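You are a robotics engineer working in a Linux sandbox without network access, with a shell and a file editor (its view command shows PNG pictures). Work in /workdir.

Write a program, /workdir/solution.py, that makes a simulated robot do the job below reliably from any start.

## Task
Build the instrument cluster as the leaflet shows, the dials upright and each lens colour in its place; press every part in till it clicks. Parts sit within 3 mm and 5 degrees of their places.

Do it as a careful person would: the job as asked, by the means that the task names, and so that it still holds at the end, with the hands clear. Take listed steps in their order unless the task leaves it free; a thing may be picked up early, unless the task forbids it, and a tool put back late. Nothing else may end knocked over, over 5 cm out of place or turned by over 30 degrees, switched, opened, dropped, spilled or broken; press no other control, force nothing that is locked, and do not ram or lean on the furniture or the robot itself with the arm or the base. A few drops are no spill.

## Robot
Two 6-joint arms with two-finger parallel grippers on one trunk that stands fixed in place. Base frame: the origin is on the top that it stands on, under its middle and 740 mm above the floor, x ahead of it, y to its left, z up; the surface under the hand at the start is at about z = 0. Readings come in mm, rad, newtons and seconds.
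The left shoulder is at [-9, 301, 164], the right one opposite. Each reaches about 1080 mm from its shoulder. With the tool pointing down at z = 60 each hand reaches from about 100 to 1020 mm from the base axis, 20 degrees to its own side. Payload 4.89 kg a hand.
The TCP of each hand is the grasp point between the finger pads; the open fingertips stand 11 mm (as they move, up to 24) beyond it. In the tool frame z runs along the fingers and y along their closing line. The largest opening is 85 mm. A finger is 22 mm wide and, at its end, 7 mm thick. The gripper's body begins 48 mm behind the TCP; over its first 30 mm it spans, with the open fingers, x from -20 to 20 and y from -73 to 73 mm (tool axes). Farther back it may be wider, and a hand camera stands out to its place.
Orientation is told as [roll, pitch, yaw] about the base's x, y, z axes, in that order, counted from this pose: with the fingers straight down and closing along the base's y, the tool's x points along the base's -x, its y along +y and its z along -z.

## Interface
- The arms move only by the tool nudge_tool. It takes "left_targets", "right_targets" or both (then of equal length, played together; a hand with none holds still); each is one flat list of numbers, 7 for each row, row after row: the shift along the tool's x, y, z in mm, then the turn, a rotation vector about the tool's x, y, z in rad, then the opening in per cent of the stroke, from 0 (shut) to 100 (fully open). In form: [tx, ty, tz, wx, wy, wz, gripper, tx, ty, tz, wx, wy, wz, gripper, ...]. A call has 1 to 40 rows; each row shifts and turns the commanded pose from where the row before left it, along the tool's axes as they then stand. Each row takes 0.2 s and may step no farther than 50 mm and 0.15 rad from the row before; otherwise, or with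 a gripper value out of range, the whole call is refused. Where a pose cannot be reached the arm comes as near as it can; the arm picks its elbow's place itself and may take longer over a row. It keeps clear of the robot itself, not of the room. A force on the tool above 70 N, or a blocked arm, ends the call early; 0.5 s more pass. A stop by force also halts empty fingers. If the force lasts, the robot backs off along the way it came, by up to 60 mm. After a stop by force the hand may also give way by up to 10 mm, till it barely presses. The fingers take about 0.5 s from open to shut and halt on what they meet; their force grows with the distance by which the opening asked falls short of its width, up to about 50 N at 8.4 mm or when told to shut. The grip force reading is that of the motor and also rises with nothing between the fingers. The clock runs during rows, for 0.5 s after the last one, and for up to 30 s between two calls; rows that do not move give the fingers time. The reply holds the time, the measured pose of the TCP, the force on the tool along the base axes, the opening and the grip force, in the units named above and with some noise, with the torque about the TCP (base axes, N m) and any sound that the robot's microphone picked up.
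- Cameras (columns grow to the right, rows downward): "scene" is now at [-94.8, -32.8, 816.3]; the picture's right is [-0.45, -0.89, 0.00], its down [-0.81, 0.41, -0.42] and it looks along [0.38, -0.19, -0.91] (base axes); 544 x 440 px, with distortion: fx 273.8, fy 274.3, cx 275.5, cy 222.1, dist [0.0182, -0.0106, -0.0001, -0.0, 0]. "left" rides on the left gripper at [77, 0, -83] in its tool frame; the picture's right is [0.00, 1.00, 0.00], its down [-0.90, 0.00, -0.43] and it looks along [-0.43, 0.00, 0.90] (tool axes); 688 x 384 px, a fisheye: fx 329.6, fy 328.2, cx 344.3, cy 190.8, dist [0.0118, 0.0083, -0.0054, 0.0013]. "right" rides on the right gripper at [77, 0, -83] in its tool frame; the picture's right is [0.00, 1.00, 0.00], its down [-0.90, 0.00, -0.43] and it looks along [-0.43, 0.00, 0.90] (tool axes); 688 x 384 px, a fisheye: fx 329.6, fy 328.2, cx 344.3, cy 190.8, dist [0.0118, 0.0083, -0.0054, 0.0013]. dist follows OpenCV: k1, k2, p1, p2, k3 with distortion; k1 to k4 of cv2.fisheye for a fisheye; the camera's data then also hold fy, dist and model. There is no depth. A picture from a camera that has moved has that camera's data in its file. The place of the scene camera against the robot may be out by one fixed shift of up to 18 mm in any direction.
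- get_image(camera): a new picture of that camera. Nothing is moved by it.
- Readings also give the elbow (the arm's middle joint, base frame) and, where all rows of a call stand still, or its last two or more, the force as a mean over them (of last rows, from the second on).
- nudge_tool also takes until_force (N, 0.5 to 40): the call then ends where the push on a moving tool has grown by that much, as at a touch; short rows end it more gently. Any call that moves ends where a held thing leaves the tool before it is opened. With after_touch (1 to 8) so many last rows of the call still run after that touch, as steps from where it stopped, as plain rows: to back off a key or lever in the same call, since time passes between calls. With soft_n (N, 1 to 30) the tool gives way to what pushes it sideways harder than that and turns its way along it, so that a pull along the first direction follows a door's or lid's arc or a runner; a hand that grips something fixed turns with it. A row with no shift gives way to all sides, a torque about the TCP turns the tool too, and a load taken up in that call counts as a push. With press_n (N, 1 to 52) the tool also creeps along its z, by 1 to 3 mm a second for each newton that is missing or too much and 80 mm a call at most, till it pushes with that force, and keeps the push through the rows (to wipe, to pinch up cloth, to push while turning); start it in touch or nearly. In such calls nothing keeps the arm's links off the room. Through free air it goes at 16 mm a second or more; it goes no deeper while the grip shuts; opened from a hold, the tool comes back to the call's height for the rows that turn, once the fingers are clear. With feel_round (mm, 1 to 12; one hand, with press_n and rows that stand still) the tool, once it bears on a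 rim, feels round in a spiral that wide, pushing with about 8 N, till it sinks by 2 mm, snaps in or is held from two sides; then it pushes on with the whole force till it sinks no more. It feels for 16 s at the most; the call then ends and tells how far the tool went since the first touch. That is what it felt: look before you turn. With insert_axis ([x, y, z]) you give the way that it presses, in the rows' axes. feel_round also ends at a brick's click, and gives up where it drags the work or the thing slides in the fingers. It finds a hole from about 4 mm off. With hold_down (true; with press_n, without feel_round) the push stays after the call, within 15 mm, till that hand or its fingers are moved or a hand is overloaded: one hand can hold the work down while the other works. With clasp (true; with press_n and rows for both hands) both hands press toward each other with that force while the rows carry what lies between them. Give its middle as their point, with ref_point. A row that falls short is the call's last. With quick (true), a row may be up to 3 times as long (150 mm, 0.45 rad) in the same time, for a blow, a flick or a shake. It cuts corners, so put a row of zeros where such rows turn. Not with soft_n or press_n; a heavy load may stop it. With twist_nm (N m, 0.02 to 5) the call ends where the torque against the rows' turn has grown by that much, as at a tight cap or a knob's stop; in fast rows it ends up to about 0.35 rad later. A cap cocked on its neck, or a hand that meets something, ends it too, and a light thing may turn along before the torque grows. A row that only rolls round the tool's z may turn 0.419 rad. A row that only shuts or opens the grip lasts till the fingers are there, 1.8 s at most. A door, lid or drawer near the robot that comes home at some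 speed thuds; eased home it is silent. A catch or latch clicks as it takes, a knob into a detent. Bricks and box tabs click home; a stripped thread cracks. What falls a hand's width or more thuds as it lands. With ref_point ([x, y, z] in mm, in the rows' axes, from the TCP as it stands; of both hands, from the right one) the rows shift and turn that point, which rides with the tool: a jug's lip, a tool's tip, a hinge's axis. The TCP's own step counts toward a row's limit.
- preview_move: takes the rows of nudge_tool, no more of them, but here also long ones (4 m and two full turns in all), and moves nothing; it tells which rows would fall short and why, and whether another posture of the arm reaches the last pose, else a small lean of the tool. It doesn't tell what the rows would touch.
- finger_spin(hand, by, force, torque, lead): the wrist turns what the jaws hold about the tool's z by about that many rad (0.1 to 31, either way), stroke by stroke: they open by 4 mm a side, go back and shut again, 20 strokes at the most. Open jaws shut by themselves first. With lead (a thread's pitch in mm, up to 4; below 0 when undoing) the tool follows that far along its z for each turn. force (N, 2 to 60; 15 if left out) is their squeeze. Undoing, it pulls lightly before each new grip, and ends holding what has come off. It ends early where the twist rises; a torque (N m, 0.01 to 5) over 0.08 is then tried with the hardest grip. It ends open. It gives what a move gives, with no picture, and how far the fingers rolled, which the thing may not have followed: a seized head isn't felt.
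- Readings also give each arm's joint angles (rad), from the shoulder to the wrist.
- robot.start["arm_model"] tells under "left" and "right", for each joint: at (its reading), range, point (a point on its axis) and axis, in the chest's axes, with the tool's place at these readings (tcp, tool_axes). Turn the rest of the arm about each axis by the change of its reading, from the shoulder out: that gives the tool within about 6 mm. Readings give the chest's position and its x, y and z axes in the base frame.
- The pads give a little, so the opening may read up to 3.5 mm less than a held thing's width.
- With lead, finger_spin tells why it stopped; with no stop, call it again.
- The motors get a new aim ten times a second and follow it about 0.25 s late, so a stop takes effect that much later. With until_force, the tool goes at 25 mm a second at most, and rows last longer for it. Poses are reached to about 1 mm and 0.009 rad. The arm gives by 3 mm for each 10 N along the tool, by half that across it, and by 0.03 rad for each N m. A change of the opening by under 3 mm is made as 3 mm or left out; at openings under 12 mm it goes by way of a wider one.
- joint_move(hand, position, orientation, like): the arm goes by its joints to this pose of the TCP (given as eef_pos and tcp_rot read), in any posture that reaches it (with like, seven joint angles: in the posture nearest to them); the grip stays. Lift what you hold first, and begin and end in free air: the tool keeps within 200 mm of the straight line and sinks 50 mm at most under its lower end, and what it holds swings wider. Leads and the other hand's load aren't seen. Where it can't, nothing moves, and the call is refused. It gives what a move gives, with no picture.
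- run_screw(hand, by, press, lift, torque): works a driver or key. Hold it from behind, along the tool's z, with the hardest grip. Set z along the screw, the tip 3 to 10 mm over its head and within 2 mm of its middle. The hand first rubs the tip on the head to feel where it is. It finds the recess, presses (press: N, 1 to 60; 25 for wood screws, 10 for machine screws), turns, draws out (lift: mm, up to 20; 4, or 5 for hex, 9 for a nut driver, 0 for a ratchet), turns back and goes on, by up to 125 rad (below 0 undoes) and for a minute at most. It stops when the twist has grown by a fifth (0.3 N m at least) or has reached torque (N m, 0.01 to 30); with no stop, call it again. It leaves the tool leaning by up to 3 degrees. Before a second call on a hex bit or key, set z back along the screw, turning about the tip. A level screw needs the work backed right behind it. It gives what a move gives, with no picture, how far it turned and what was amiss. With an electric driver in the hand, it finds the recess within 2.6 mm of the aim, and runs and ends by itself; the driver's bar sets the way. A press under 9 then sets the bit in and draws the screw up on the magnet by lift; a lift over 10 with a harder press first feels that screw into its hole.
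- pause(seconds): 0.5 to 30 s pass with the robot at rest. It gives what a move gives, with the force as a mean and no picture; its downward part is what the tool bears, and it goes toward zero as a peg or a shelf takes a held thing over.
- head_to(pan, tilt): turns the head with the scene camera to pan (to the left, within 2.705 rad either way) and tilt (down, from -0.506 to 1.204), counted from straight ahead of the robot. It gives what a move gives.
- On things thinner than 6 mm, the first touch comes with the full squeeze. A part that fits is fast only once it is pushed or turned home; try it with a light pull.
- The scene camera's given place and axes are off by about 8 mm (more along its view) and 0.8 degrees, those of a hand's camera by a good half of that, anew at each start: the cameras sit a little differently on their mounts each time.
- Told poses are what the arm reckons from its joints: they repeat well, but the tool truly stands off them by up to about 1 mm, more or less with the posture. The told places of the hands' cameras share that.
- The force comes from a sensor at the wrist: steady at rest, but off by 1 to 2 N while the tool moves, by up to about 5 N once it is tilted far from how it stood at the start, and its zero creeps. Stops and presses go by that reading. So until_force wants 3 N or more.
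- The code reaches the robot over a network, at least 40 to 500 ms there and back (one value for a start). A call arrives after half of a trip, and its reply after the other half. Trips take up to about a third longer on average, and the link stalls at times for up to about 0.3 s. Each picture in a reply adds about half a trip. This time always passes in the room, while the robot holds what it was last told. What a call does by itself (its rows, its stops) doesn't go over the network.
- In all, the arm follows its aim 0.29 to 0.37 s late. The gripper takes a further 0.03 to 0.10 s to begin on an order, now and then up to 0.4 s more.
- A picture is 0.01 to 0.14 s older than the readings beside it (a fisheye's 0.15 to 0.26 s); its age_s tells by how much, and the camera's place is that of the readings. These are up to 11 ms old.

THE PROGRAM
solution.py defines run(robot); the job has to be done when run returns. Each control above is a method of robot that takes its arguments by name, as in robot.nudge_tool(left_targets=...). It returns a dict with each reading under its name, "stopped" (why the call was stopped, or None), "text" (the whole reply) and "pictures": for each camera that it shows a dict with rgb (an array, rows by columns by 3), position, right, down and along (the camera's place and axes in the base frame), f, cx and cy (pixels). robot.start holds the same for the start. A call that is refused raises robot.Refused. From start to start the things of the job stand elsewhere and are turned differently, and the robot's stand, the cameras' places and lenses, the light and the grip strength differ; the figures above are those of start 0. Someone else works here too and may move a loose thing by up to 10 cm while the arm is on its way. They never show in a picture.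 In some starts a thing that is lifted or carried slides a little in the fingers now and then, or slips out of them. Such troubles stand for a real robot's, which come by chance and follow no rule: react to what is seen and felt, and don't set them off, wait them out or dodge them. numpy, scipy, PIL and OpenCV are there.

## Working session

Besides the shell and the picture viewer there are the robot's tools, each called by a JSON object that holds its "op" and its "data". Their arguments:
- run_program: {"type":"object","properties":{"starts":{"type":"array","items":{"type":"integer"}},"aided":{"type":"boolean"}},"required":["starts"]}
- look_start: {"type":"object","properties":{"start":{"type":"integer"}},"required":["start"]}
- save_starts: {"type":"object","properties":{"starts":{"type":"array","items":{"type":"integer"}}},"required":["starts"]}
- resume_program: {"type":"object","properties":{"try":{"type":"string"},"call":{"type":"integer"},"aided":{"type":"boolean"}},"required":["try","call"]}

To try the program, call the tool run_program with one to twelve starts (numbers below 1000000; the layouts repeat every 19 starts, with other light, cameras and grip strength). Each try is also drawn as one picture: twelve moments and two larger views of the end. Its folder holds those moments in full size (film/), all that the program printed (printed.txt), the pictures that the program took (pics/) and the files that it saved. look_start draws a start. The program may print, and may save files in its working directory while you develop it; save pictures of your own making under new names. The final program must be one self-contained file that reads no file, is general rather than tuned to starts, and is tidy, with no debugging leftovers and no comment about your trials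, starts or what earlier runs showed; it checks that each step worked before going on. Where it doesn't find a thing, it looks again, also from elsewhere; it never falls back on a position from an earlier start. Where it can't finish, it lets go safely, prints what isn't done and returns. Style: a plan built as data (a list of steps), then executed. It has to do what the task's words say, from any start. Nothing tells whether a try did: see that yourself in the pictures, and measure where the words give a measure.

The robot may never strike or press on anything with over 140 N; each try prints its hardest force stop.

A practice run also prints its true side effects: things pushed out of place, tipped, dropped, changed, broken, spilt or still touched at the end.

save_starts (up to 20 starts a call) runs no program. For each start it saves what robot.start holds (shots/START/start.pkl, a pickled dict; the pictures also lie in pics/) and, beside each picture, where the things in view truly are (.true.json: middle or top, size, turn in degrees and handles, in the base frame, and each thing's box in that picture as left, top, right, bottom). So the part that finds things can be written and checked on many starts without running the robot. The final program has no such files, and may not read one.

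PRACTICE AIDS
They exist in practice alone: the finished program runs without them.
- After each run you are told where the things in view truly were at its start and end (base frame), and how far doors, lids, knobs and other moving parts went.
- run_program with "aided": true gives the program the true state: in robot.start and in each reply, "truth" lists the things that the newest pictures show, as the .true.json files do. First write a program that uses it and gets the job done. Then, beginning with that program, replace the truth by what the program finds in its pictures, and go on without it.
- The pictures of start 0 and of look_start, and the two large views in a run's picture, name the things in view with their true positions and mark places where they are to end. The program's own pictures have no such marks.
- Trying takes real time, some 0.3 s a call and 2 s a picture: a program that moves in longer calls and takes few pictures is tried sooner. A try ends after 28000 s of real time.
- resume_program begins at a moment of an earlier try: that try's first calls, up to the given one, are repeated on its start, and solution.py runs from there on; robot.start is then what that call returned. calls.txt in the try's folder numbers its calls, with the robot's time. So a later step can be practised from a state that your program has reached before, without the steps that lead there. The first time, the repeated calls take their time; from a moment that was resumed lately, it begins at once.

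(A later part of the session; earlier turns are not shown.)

```bash
cd /workdir; wc -l src/*.py dev/*.py
```

```text
    87 src/a_geometry.py
   200 src/b_arm.py
   124 src/c_view.py
   288 src/d_parts.py
   152 src/e_find.py
   196 src/e_stray.py
    88 src/f_bench.py
   201 src/g_plan.py
   394 src/h_work.py
    23 dev/base0.py
    44 dev/base1.py
    43 dev/d1.py
    11 dev/d2.py
     8 dev/d3.py
    23 dev/d4.py
    23 dev/d5.py
    79 dev/data.py
     9 dev/e1.py
     6 dev/ed.py
    27 dev/lay.py
     3 dev/m1.py
    33 dev/m2.py
     6 dev/m3.py
    15 dev/m4.py
    72 dev/m5.py
    18 dev/m6.py
    24 dev/mkcases.py
    10 dev/p1.py
    14 dev/p10.py
    22 dev/p11.py
    13 dev/p12.py
    14 dev/p2.py
    36 dev/p3.py
    13 dev/p4.py
    24 dev/p5.py
     9 dev/p6.py
    49 dev/p7.py
    19 dev/p8.py
    17 dev/p9.py
  1730 dev/prog.py
    19 dev/q1.py
    18 dev/q10.py
    13 dev/q11.py
    30 dev/q2.py
    14 dev/q3.py
    11 dev/q4.py
    22 dev/q5.py
    14 dev/q6.py
    11 dev/q7.py
    10 dev/q8.py
    25 dev/q9.py
    11 dev/s1.py
    63 dev/s2.py
    14 dev/sheet.py
    15 dev/stray.py
     6 dev/sv.py
    25 dev/t_close.py
    28 dev/t_drop.py
   107 dev/t_log.py
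    15 dev/t_map.py
    13 dev/t_prep.py
    15 dev/t_survey.py
    34 dev/tools.py
     5 dev/v.py
  4705 total
```

```bash
cd /workdir; cat src/a_geometry.py src/b_arm.py src/c_view.py
```

```text
"""Build the instrument cluster with the right arm, guided by its hand camera and its wrist force."""
import copy
import functools
import itertools
from dataclasses import dataclass, field, replace

import cv2
import numpy as np
from scipy import ndimage
from scipy.optimize import least_squares
from scipy.spatial.distance import cdist
from scipy.spatial.transform import Rotation

# ---------------------------------------------------------------------------------------------
# Poses: 4 x 4 matrices in the base frame, in mm and rad
# ---------------------------------------------------------------------------------------------

UP = np.array([0.0, 0.0, 1.0])
FINGERS_DOWN = np.diag([-1.0, 1.0, -1.0])


class Trouble(Exception):
    """Something did not go as it should; the message says what."""


def wrap(angle):
    return (angle + np.pi) % (2 * np.pi) - np.pi


def unit(vectors):
    return vectors / np.linalg.norm(vectors, axis=-1, keepdims=True)


def heading(angle):
    return np.array([np.cos(angle), np.sin(angle), 0.0])


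def about_z(angle):
    c, s = np.cos(angle), np.sin(angle)
    return np.array([[c, -s, 0.0], [s, c, 0.0], [0.0, 0.0, 1.0]])


def about_y(angle):
    c, s = np.cos(angle), np.sin(angle)
    return np.array([[c, 0.0, s], [0.0, 1.0, 0.0], [-s, 0.0, c]])


def attitude(yaw, lean=0.0):
    """Tool axes with the closing line level and the wrist leaning toward the heading yaw."""
    return about_z(yaw) @ about_y(lean) @ FINGERS_DOWN


def pose(place, axes=np.eye(3)):
    result = np.eye(4)
    result[:3, :3], result[:3, 3] = axes, place
    return result


def inverse(frame):
    return pose(-frame[:3, :3].T @ frame[:3, 3], frame[:3, :3].T)


def carry(frame, points):
    """Points given in a frame, told in that frame's parent."""
    return np.asarray(points, float) @ frame[:3, :3].T + frame[:3, 3]


def shifted(frame, by):
    return pose(frame[:3, 3] + by, frame[:3, :3])


def turn_between(first, second):
    """Rotation vector from one pose to another, in the axes of the first."""
    return Rotation.from_matrix(first[:3, :3].T @ second[:3, :3]).as_rotvec()


def turned(frame, rotation_vector):
    return pose(frame[:3, 3], frame[:3, :3] @ Rotation.from_rotvec(rotation_vector).as_matrix())


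def between(first, second, step, turn):
    """Poses along the straight way, without the first, at most step and turn apart."""
    shift, rotation = second[:3, 3] - first[:3, 3], turn_between(first, second)
    count = int(max(1, np.ceil(np.linalg.norm(shift) / step), np.ceil(np.linalg.norm(rotation) / turn)))
    return [shifted(turned(first, rotation * k / count), shift * k / count) for k in range(1, count + 1)]


# ---------------------------------------------------------------------------------------------
# The arm
# ---------------------------------------------------------------------------------------------

STROKE, PAD_WIDTH, SPIN_LIMIT = 85.0, 22.0, 2.92
UPPER_ARM, FOREARM, SIDE_OFFSET, WRIST_LINK, WRIST_TO_TCP = 425.0, 392.0, 134.0, 100.0, 242.0
BASE_OVERHANG = 100.0


def fingertip(opening):
    """How far the fingertips stand beyond the TCP."""
    return float(np.interp(opening, [12, 25, 42, 59, 72, 85], [24.1, 23.9, 22.3, 19.3, 15.7, 11.0]))


def balls(start, end, radius, spacing=20.0):
    """A capsule as rows of (x, y, z, radius)."""
    count = int(np.linalg.norm(np.subtract(end, start)) / spacing) + 2
    return np.column_stack([np.linspace(start, end, count), np.full(count, radius)])


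@functools.lru_cache
def gripper_shape(opening):
    """Balls that fill the gripper and its camera, in the tool frame."""
    tip, half = fingertip(opening), opening / 2
    shape = [balls([0, 0, -105], [0, 0, -130], 42), balls([0, -22, -80], [0, 22, -80], 18, 12),
             balls([45, -14, -92], [45, 14, -92], 16), balls([82, -14, -100], [82, 14, -100], 18),
             [[*(40 * heading(angle) - 86 * UP), 8] for angle in np.radians(range(0, 360, 18))]]
    for side in (-1, 1):
        for x in (-10, -5, 0, 5, 10):
            shape.append(balls([x, side * (half + 1), tip - 1], [x, side * (half + 6), tip - 1], 1, 3))
        for x in (-7.5, -2.5, 2.5, 7.5):
            shape.append(balls([x, side * (half + 3.5), tip - 3.5], [x, side * (half + 3.5), tip - 38], 3.5, 5))
        for x in (-4, 4):
            shape.append(balls([x, side * (half + 7.5), tip - 14], [x, side * (half + 10), tip - 38], 3.5, 5))
        knuckle, crank = [side * (half + 25.5), tip - 51], [side * (55 + 0.17 * half), -64 - 0.54 * half]
        for x in (-8, 8):
            shape.append(balls([x, side * (half + 8), tip - 44], [x, *knuckle], 6.5, 7))
            shape.append(balls([x, *knuckle], [x, *crank], 7, 9))
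            shape.append(balls([x, *crank], [x, side * 30, -84], 8, 12))
        for x in (-14, 0, 14):
            shape.append(balls([x, side * (half + 7.5), tip - 45], [x, side * 13, -77], 6, 7))
    return np.vstack(shape)


def placed(frame, shape):
    return np.column_stack([carry(frame, shape[:, :3]), shape[:, 3]])


def gap(first, second):
    """The least room between two sets of balls."""
    return (cdist(first[:, :3], second[:, :3]) - first[:, 3:] - second[:, 3]).min()


HEAD_POST = np.vstack([balls([0, 0, -10], [0, 0, 20], 54), balls([0, 0, 20], [0, 0, 90], 38),
                       balls([0, 0, 100], [-40, 0, 800], 26)]
                      + [balls([-40, y, 102], [64, y, 102], 15, 12) for y in (-18, 0, 18)])


class Linkage:
    """An arm's links. A posture is (pan, reach of the wrist, TCP height, pitch, roll, spin)."""

    def __init__(self, start, side):
        self.inward, self.others = 1 if side == "right" else -1, HEAD_POST
        first_joint = start["arm_model"][side]["point"][0]
        self.shoulder = np.array(start["chest position"]) + np.array(first_joint) @ np.array(start["chest axes"])
        foot = self.shoulder * [1, 1, 0]
        collar = [[*(foot + (BASE_OVERHANG - 22) * heading(angle) + 52 * UP), 22] for angle in np.radians(range(0, 360, 12))]
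        self.base = np.vstack([balls(foot, foot + 10 * UP, 76), collar, balls(foot, self.shoulder + 20 * UP, 62)])

    def posture(self, tool):
        along = tool[:3, 2]
        wrist = tool[:3, 3] - WRIST_TO_TCP * along - self.shoulder
        reach = np.sqrt(max(wrist[0] ** 2 + wrist[1] ** 2 - SIDE_OFFSET ** 2, 0.0))
        pan = np.arctan2(wrist[1], wrist[0]) - self.inward * np.arctan2(SIDE_OFFSET, reach)
        ahead, aside = heading(pan), heading(pan + self.inward * np.pi / 2)
        pitch = np.arctan2(along @ ahead, -along[2])
        link = ahead * np.cos(pitch) + UP * np.sin(pitch)
        spin = np.arctan2(link @ tool[:3, 1], -link @ tool[:3, 0])
        return np.array([pan, reach, tool[2, 3], pitch, np.arcsin(along @ aside), spin])

    def tool(self, posture):
        pan, reach, height, pitch, roll, spin = posture
        ahead, aside = heading(pan), heading(pan + self.inward * np.pi / 2)
        link = ahead * np.cos(pitch) + UP * np.sin(pitch)
        along = (ahead * np.sin(pitch) - UP * np.cos(pitch)) * np.cos(roll) + aside * np.sin(roll)
        across = np.cross(link, along)
        axes = np.column_stack([across * np.sin(spin) - link * np.cos(spin),
                                across * np.cos(spin) + link * np.sin(spin), along])
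        place = self.shoulder + reach * ahead + SIDE_OFFSET * aside + WRIST_TO_TCP * along
        return pose([place[0], place[1], height], axes)

    def joints(self, tool):
        """Elbow, end of the forearm and the wrist's two bends, and the direction of the shoulder's axis."""
        pan, _, _, pitch, _, _ = self.posture(tool)
        ahead, aside = heading(pan), heading(pan + self.inward * np.pi / 2)
        wrist = tool[:3, 3] - WRIST_TO_TCP * tool[:3, 2]
        middle = wrist - WRIST_LINK * (ahead * np.cos(pitch) + UP * np.sin(pitch))
        out, rise = (middle - self.shoulder) @ ahead, middle[2] - self.shoulder[2]
        span = max(np.hypot(out, rise), 50.0)
        bend = np.arccos(min(1.0, (UPPER_ARM ** 2 + span ** 2 - FOREARM ** 2) / (2 * UPPER_ARM * span)))
        lift = np.arctan2(rise, out) + bend
        elbow = self.shoulder + UPPER_ARM * (ahead * np.cos(lift) + UP * np.sin(lift))
        return elbow, middle - SIDE_OFFSET * aside, middle, wrist, aside

    def links(self, tool):
        """Balls for base and upper arm, and balls for forearm and wrist, at this pose of the tool."""
        elbow, first, middle, wrist, aside = self.joints(tool)
        inner = [self.base, balls(self.shoulder, self.shoulder + 158 * aside, 62),
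                 balls(self.shoulder + 138 * aside, elbow + 138 * aside, 52)]
        outer = [balls(first, elbow, 50, 30), balls(first - 8 * aside, middle, 50), balls(middle, wrist, 50),
                 balls(wrist - 20 * tool[:3, 2], wrist + 100 * tool[:3, 2], 46)]
        return np.vstack(inner), np.vstack(outer)

    def room(self, tool, shape):
        """The room that arm and hand leave to the robot itself; below 0 where the arm cannot stand so."""
        _, first, _, wrist, _ = self.joints(tool)
        first_out, wrist_out = (np.linalg.norm(joint - np.minimum(self.shoulder, [np.inf, np.inf, joint[2]]))
                                for joint in (first, wrist))
        limits = min(3 * (first_out - 149), 3 * (wrist_out - 201), 200 * (SPIN_LIMIT - abs(self.posture(tool)[5])))
        if limits < 0:
            return limits
        (inner, outer), hand = self.links(tool), placed(tool, shape)
        return min(limits, gap(inner, hand), 2 * gap(self.others, np.vstack([outer, hand])) - 8)

    def swing(self, first, second):
        """Poses of a swing round the arm's own base, on which no joint winds up."""
        a, b = self.posture(first), self.posture(second)
        count = int(np.ceil(np.max(np.abs(b - a) / [0.09, 35, 35, 0.1, 0.1, 0.12]))) or 1
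        return [self.tool(a + (b - a) * k / count) for k in range(1, count)] + [second]


class Hand:
    """One arm with its gripper. Rows count from the commanded pose, so that is tracked as aim."""

    def __init__(self, robot, side):
        self.robot, self.side, self.clicks, self.pops = robot, side, 0, 0
        self.read(robot.start)
        self.aim, self.opening = self.pose, min(self.width, STROKE)

    def read(self, reply):
        axes = Rotation.from_euler("xyz", reply[self.side + "_tcp_rot"]).as_matrix() @ FINGERS_DOWN
        self.pose = pose(reply[self.side + "_eef_pos"], axes)
        self.force = np.array(reply[self.side + "_wrist_force"], float)
        self.width = reply[self.side + "_grip_width"]
        self.stopped = reply["stopped"]
        self.clicks += "snap" in reply["text"]
        self.pops += "pop" in reply["text"]

    def rows(self, poses):
        rows = []
        for last, here in zip([self.aim] + poses, poses):
            shift = last[:3, :3].T @ (here[:3, 3] - last[:3, 3])
            rows += [*shift, *turn_between(last, here), 100 * self.opening / STROKE]
        return {self.side + "_targets": [float(value) for value in rows]}

    def move(self, *goals, opening=None, step=45.0, rest=0, **options):
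        """Go through the goals on straight ways; tell whether that ran to its end."""
        if opening is not None:
            self.opening = float(np.clip(opening, 0, STROKE))
        poses = [self.aim]
        for goal in goals:
            poses += between(poses[-1], goal, step, 0.14)
        poses = poses[1:] + [poses[-1]] * rest
        for first in range(0, len(poses), 40):
            part = poses[first:first + 40]
            self.read(self.robot.nudge_tool(**self.rows(part), **options))
            self.track(part[-1], lost=bool(self.stopped) or "press_n" in options)
            if self.stopped:
                return False
        return True

    def settle(self, goal, point, within=0.4):
        """Work off the arm's play until the point, given in the tool frame, stands where the goal puts it."""
        for _ in range(6):
            turn = turn_between(self.pose, goal)
            miss = carry(goal, point) - carry(self.pose, point)
            if np.hypot(*miss[:2]) < within and np.linalg.norm(turn) < 0.03 * within:
                return
            self.move(shifted(turned(self.aim, 0.6 * turn), 0.7 * miss), rest=1)

    def track(self, aim, lost):
        """Keep the believed aim within the arm's play of the measured pose, less what it gives."""
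        along = self.pose[:3, 2]
        load = self.force if np.linalg.norm(self.force) > 4 else np.zeros(3)
        free = shifted(self.pose, -0.15 * (load + along * (along @ load)))
        shift, rotation = aim[:3, 3] - free[:3, 3], turn_between(free, aim)
        play = 0.0 if lost else 1.0
        self.aim = shifted(turned(free, np.clip(rotation, -0.012 * play, 0.012 * play)),
                           np.clip(shift, -1.2 * play, 1.2 * play))

    def can_go(self, goals):
        """Ask the robot whether the arm gets through the goals without meeting itself."""
        keep = np.unique(np.linspace(0, len(goals) - 1, 40).round().astype(int))
        try:
            reply = self.robot.preview_move(**self.rows([goals[k] for k in keep]))
        except self.robot.Refused:
            return False
        return "every row is in reach" in reply["text"]


# ---------------------------------------------------------------------------------------------
# Pictures of the hand camera
# ---------------------------------------------------------------------------------------------

@dataclass
class Camera:
    """What all pictures share: the mount (a shift and a turn in the camera's axes) and the bench's tint."""
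    mount: np.ndarray = None
    tints: list = field(default_factory=list)


class View:
    """A fisheye picture as three channels, all zero on the bench: lighter, cooler and greener."""

    def __init__(self, picture, tool, camera, robot_shape):
        self.focal = np.array([picture["f"], picture["fy"]])
        self.centre = np.array([picture["cx"], picture["cy"]])
        self.lens = np.r_[np.asarray(picture["dist"])[::-1], 1.0]
        axes = np.column_stack([picture["right"], picture["down"], picture["along"]])
        self.told = pose(tool[:3, 3], Rotation.from_matrix(axes).as_matrix())
        self.tool, self.camera = tool, camera
        if camera.mount is None:
            camera.mount = np.r_[carry(inverse(self.told), picture["position"]), 0, 0, 0]
        rgb = cv2.GaussianBlur(np.asarray(picture["rgb"], np.float32), (0, 0), 0.6) + 6
        red, green, blue = np.moveaxis(np.log(rgb), -1, 0)
        self.channels = np.dstack([np.log(rgb.mean(-1)), blue - red, green - (red + blue) / 2])
        self.clear = self.unhidden(robot_shape)
        self.channels -= self.bench_colour().astype(np.float32)

    def bench_colour(self):
        """The bench is the commonest colour round the parts; its tint is pooled over the first pictures."""
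        colours, clear = self.flatten(Grid((0, -550), (480, 100), 5.0), 0.0)
        colours = colours[clear]
        if len(self.camera.tints) < 7:
            self.camera.tints.append(np.median(colours[:, 1:], 0))
        tint = np.median(self.camera.tints, 0)
        alike = np.linalg.norm(colours[:, 1:] - tint, axis=1) < 0.12
        return np.r_[np.median(colours[alike, 0] if alike.sum() > 50 else self.channels[..., 0]), tint]

    @property
    def frame(self):
        return self.told @ turned(pose(self.camera.mount[:3]), self.camera.mount[3:])

    @property
    def place(self):
        return carry(self.told, self.camera.mount[:3])

    def project(self, points):
        local = carry(inverse(self.frame), points)
        aside = np.hypot(local[..., 0], local[..., 1]) + 1e-9
        angle = np.arctan2(aside, local[..., 2])
        return local[..., :2] * (angle * np.polyval(self.lens, angle ** 2) / aside)[..., None] * self.focal + self.centre

    def unhidden(self, robot_shape):
        """Mask of the pixels that show neither the robot nor the lens's black corners."""
        rows, columns = self.channels.shape[:2]
        pixels = np.stack(np.meshgrid(np.arange(1.5, columns, 4), np.arange(1.5, rows, 4)), -1)
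        plane = (pixels - self.centre) / self.focal
        bent = np.linalg.norm(plane, axis=-1, keepdims=True)
        angle = bent / np.polyval(self.lens, bent ** 2)
        rays = np.concatenate([plane * np.sin(angle) / bent, np.cos(angle)], -1)
        centres = carry(inverse(self.frame), robot_shape[:, :3])
        distance = np.linalg.norm(centres, axis=1)
        seen = distance > robot_shape[:, 3] + 25
        limit = np.sqrt(distance[seen] ** 2 - (robot_shape[seen, 3] + 2.5) ** 2)
        clear = (rays @ centres[seen].T < limit).all(-1) & (angle[..., 0] < 1.0)
        return cv2.resize(clear.astype(np.uint8), (columns, rows), interpolation=cv2.INTER_NEAREST)

    def covered(self, parts):
        """Mask of the pixels that show known parts."""
        mask = np.zeros_like(self.clear)
        for part in parts:
            for outline, top in part.kind.blocks or [(part.kind.outline, part.kind.height)]:
                corners = np.vstack([np.insert(outline, 2, height, 1) for height in (0, top)])
                edges = carry(part.frame, np.linspace(corners, np.roll(corners, -1, 0), 8).reshape(-1, 3))
                cv2.fillConvexPoly(mask, cv2.convexHull(np.int32(self.project(edges).round())), 1)
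        return cv2.dilate(mask, None)

    def altered(self, **changes):
        view = copy.copy(self)
        vars(view).update(changes)
        return view

    def without(self, parts):
        """The same picture with known parts masked out."""
        return self.altered(clear=self.clear & ~self.covered(parts))

    def bared(self, parts):
        """The same picture with bare bench in the place of known parts."""
        return self.altered(channels=self.channels * (1 - cv2.dilate(self.covered(parts), None))[..., None])

    def sample(self, pixels):
        """Colours at the pixels, and whether each shows the room."""
        pixels = pixels.astype(np.float32)
        return (cv2.remap(self.channels, pixels, None, cv2.INTER_LINEAR, borderMode=cv2.BORDER_REPLICATE),
                cv2.remap(self.clear, pixels, None, cv2.INTER_NEAREST) > 0)

    def flatten(self, grid, height):
        """The picture as seen from straight above, true for what lies at this height."""
        return self.sample(self.project(grid.points(height)))


@dataclass
class Grid:
    """A raster on the bench: rows run along x, columns along y."""
    low: tuple
    high: tuple
    cell: float

    @classmethod
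    def around(cls, place, half, cell):
        return cls((place[0] - half, place[1] - half), (place[0] + half, place[1] + half), cell)

    def points(self, height=0.0):
        x, y = np.meshgrid(*(np.arange(a, b + 1e-6, self.cell) for a, b in zip(self.low, self.high)), indexing="ij")
        return np.stack([x, y, np.full_like(x, height, float)], -1)

    def place(self, index):
        return np.array(self.low) + np.asarray(index) * self.cell

    def index(self, places):
        return np.rint((np.asarray(places)[..., :2] - self.low) / self.cell).astype(int)
```

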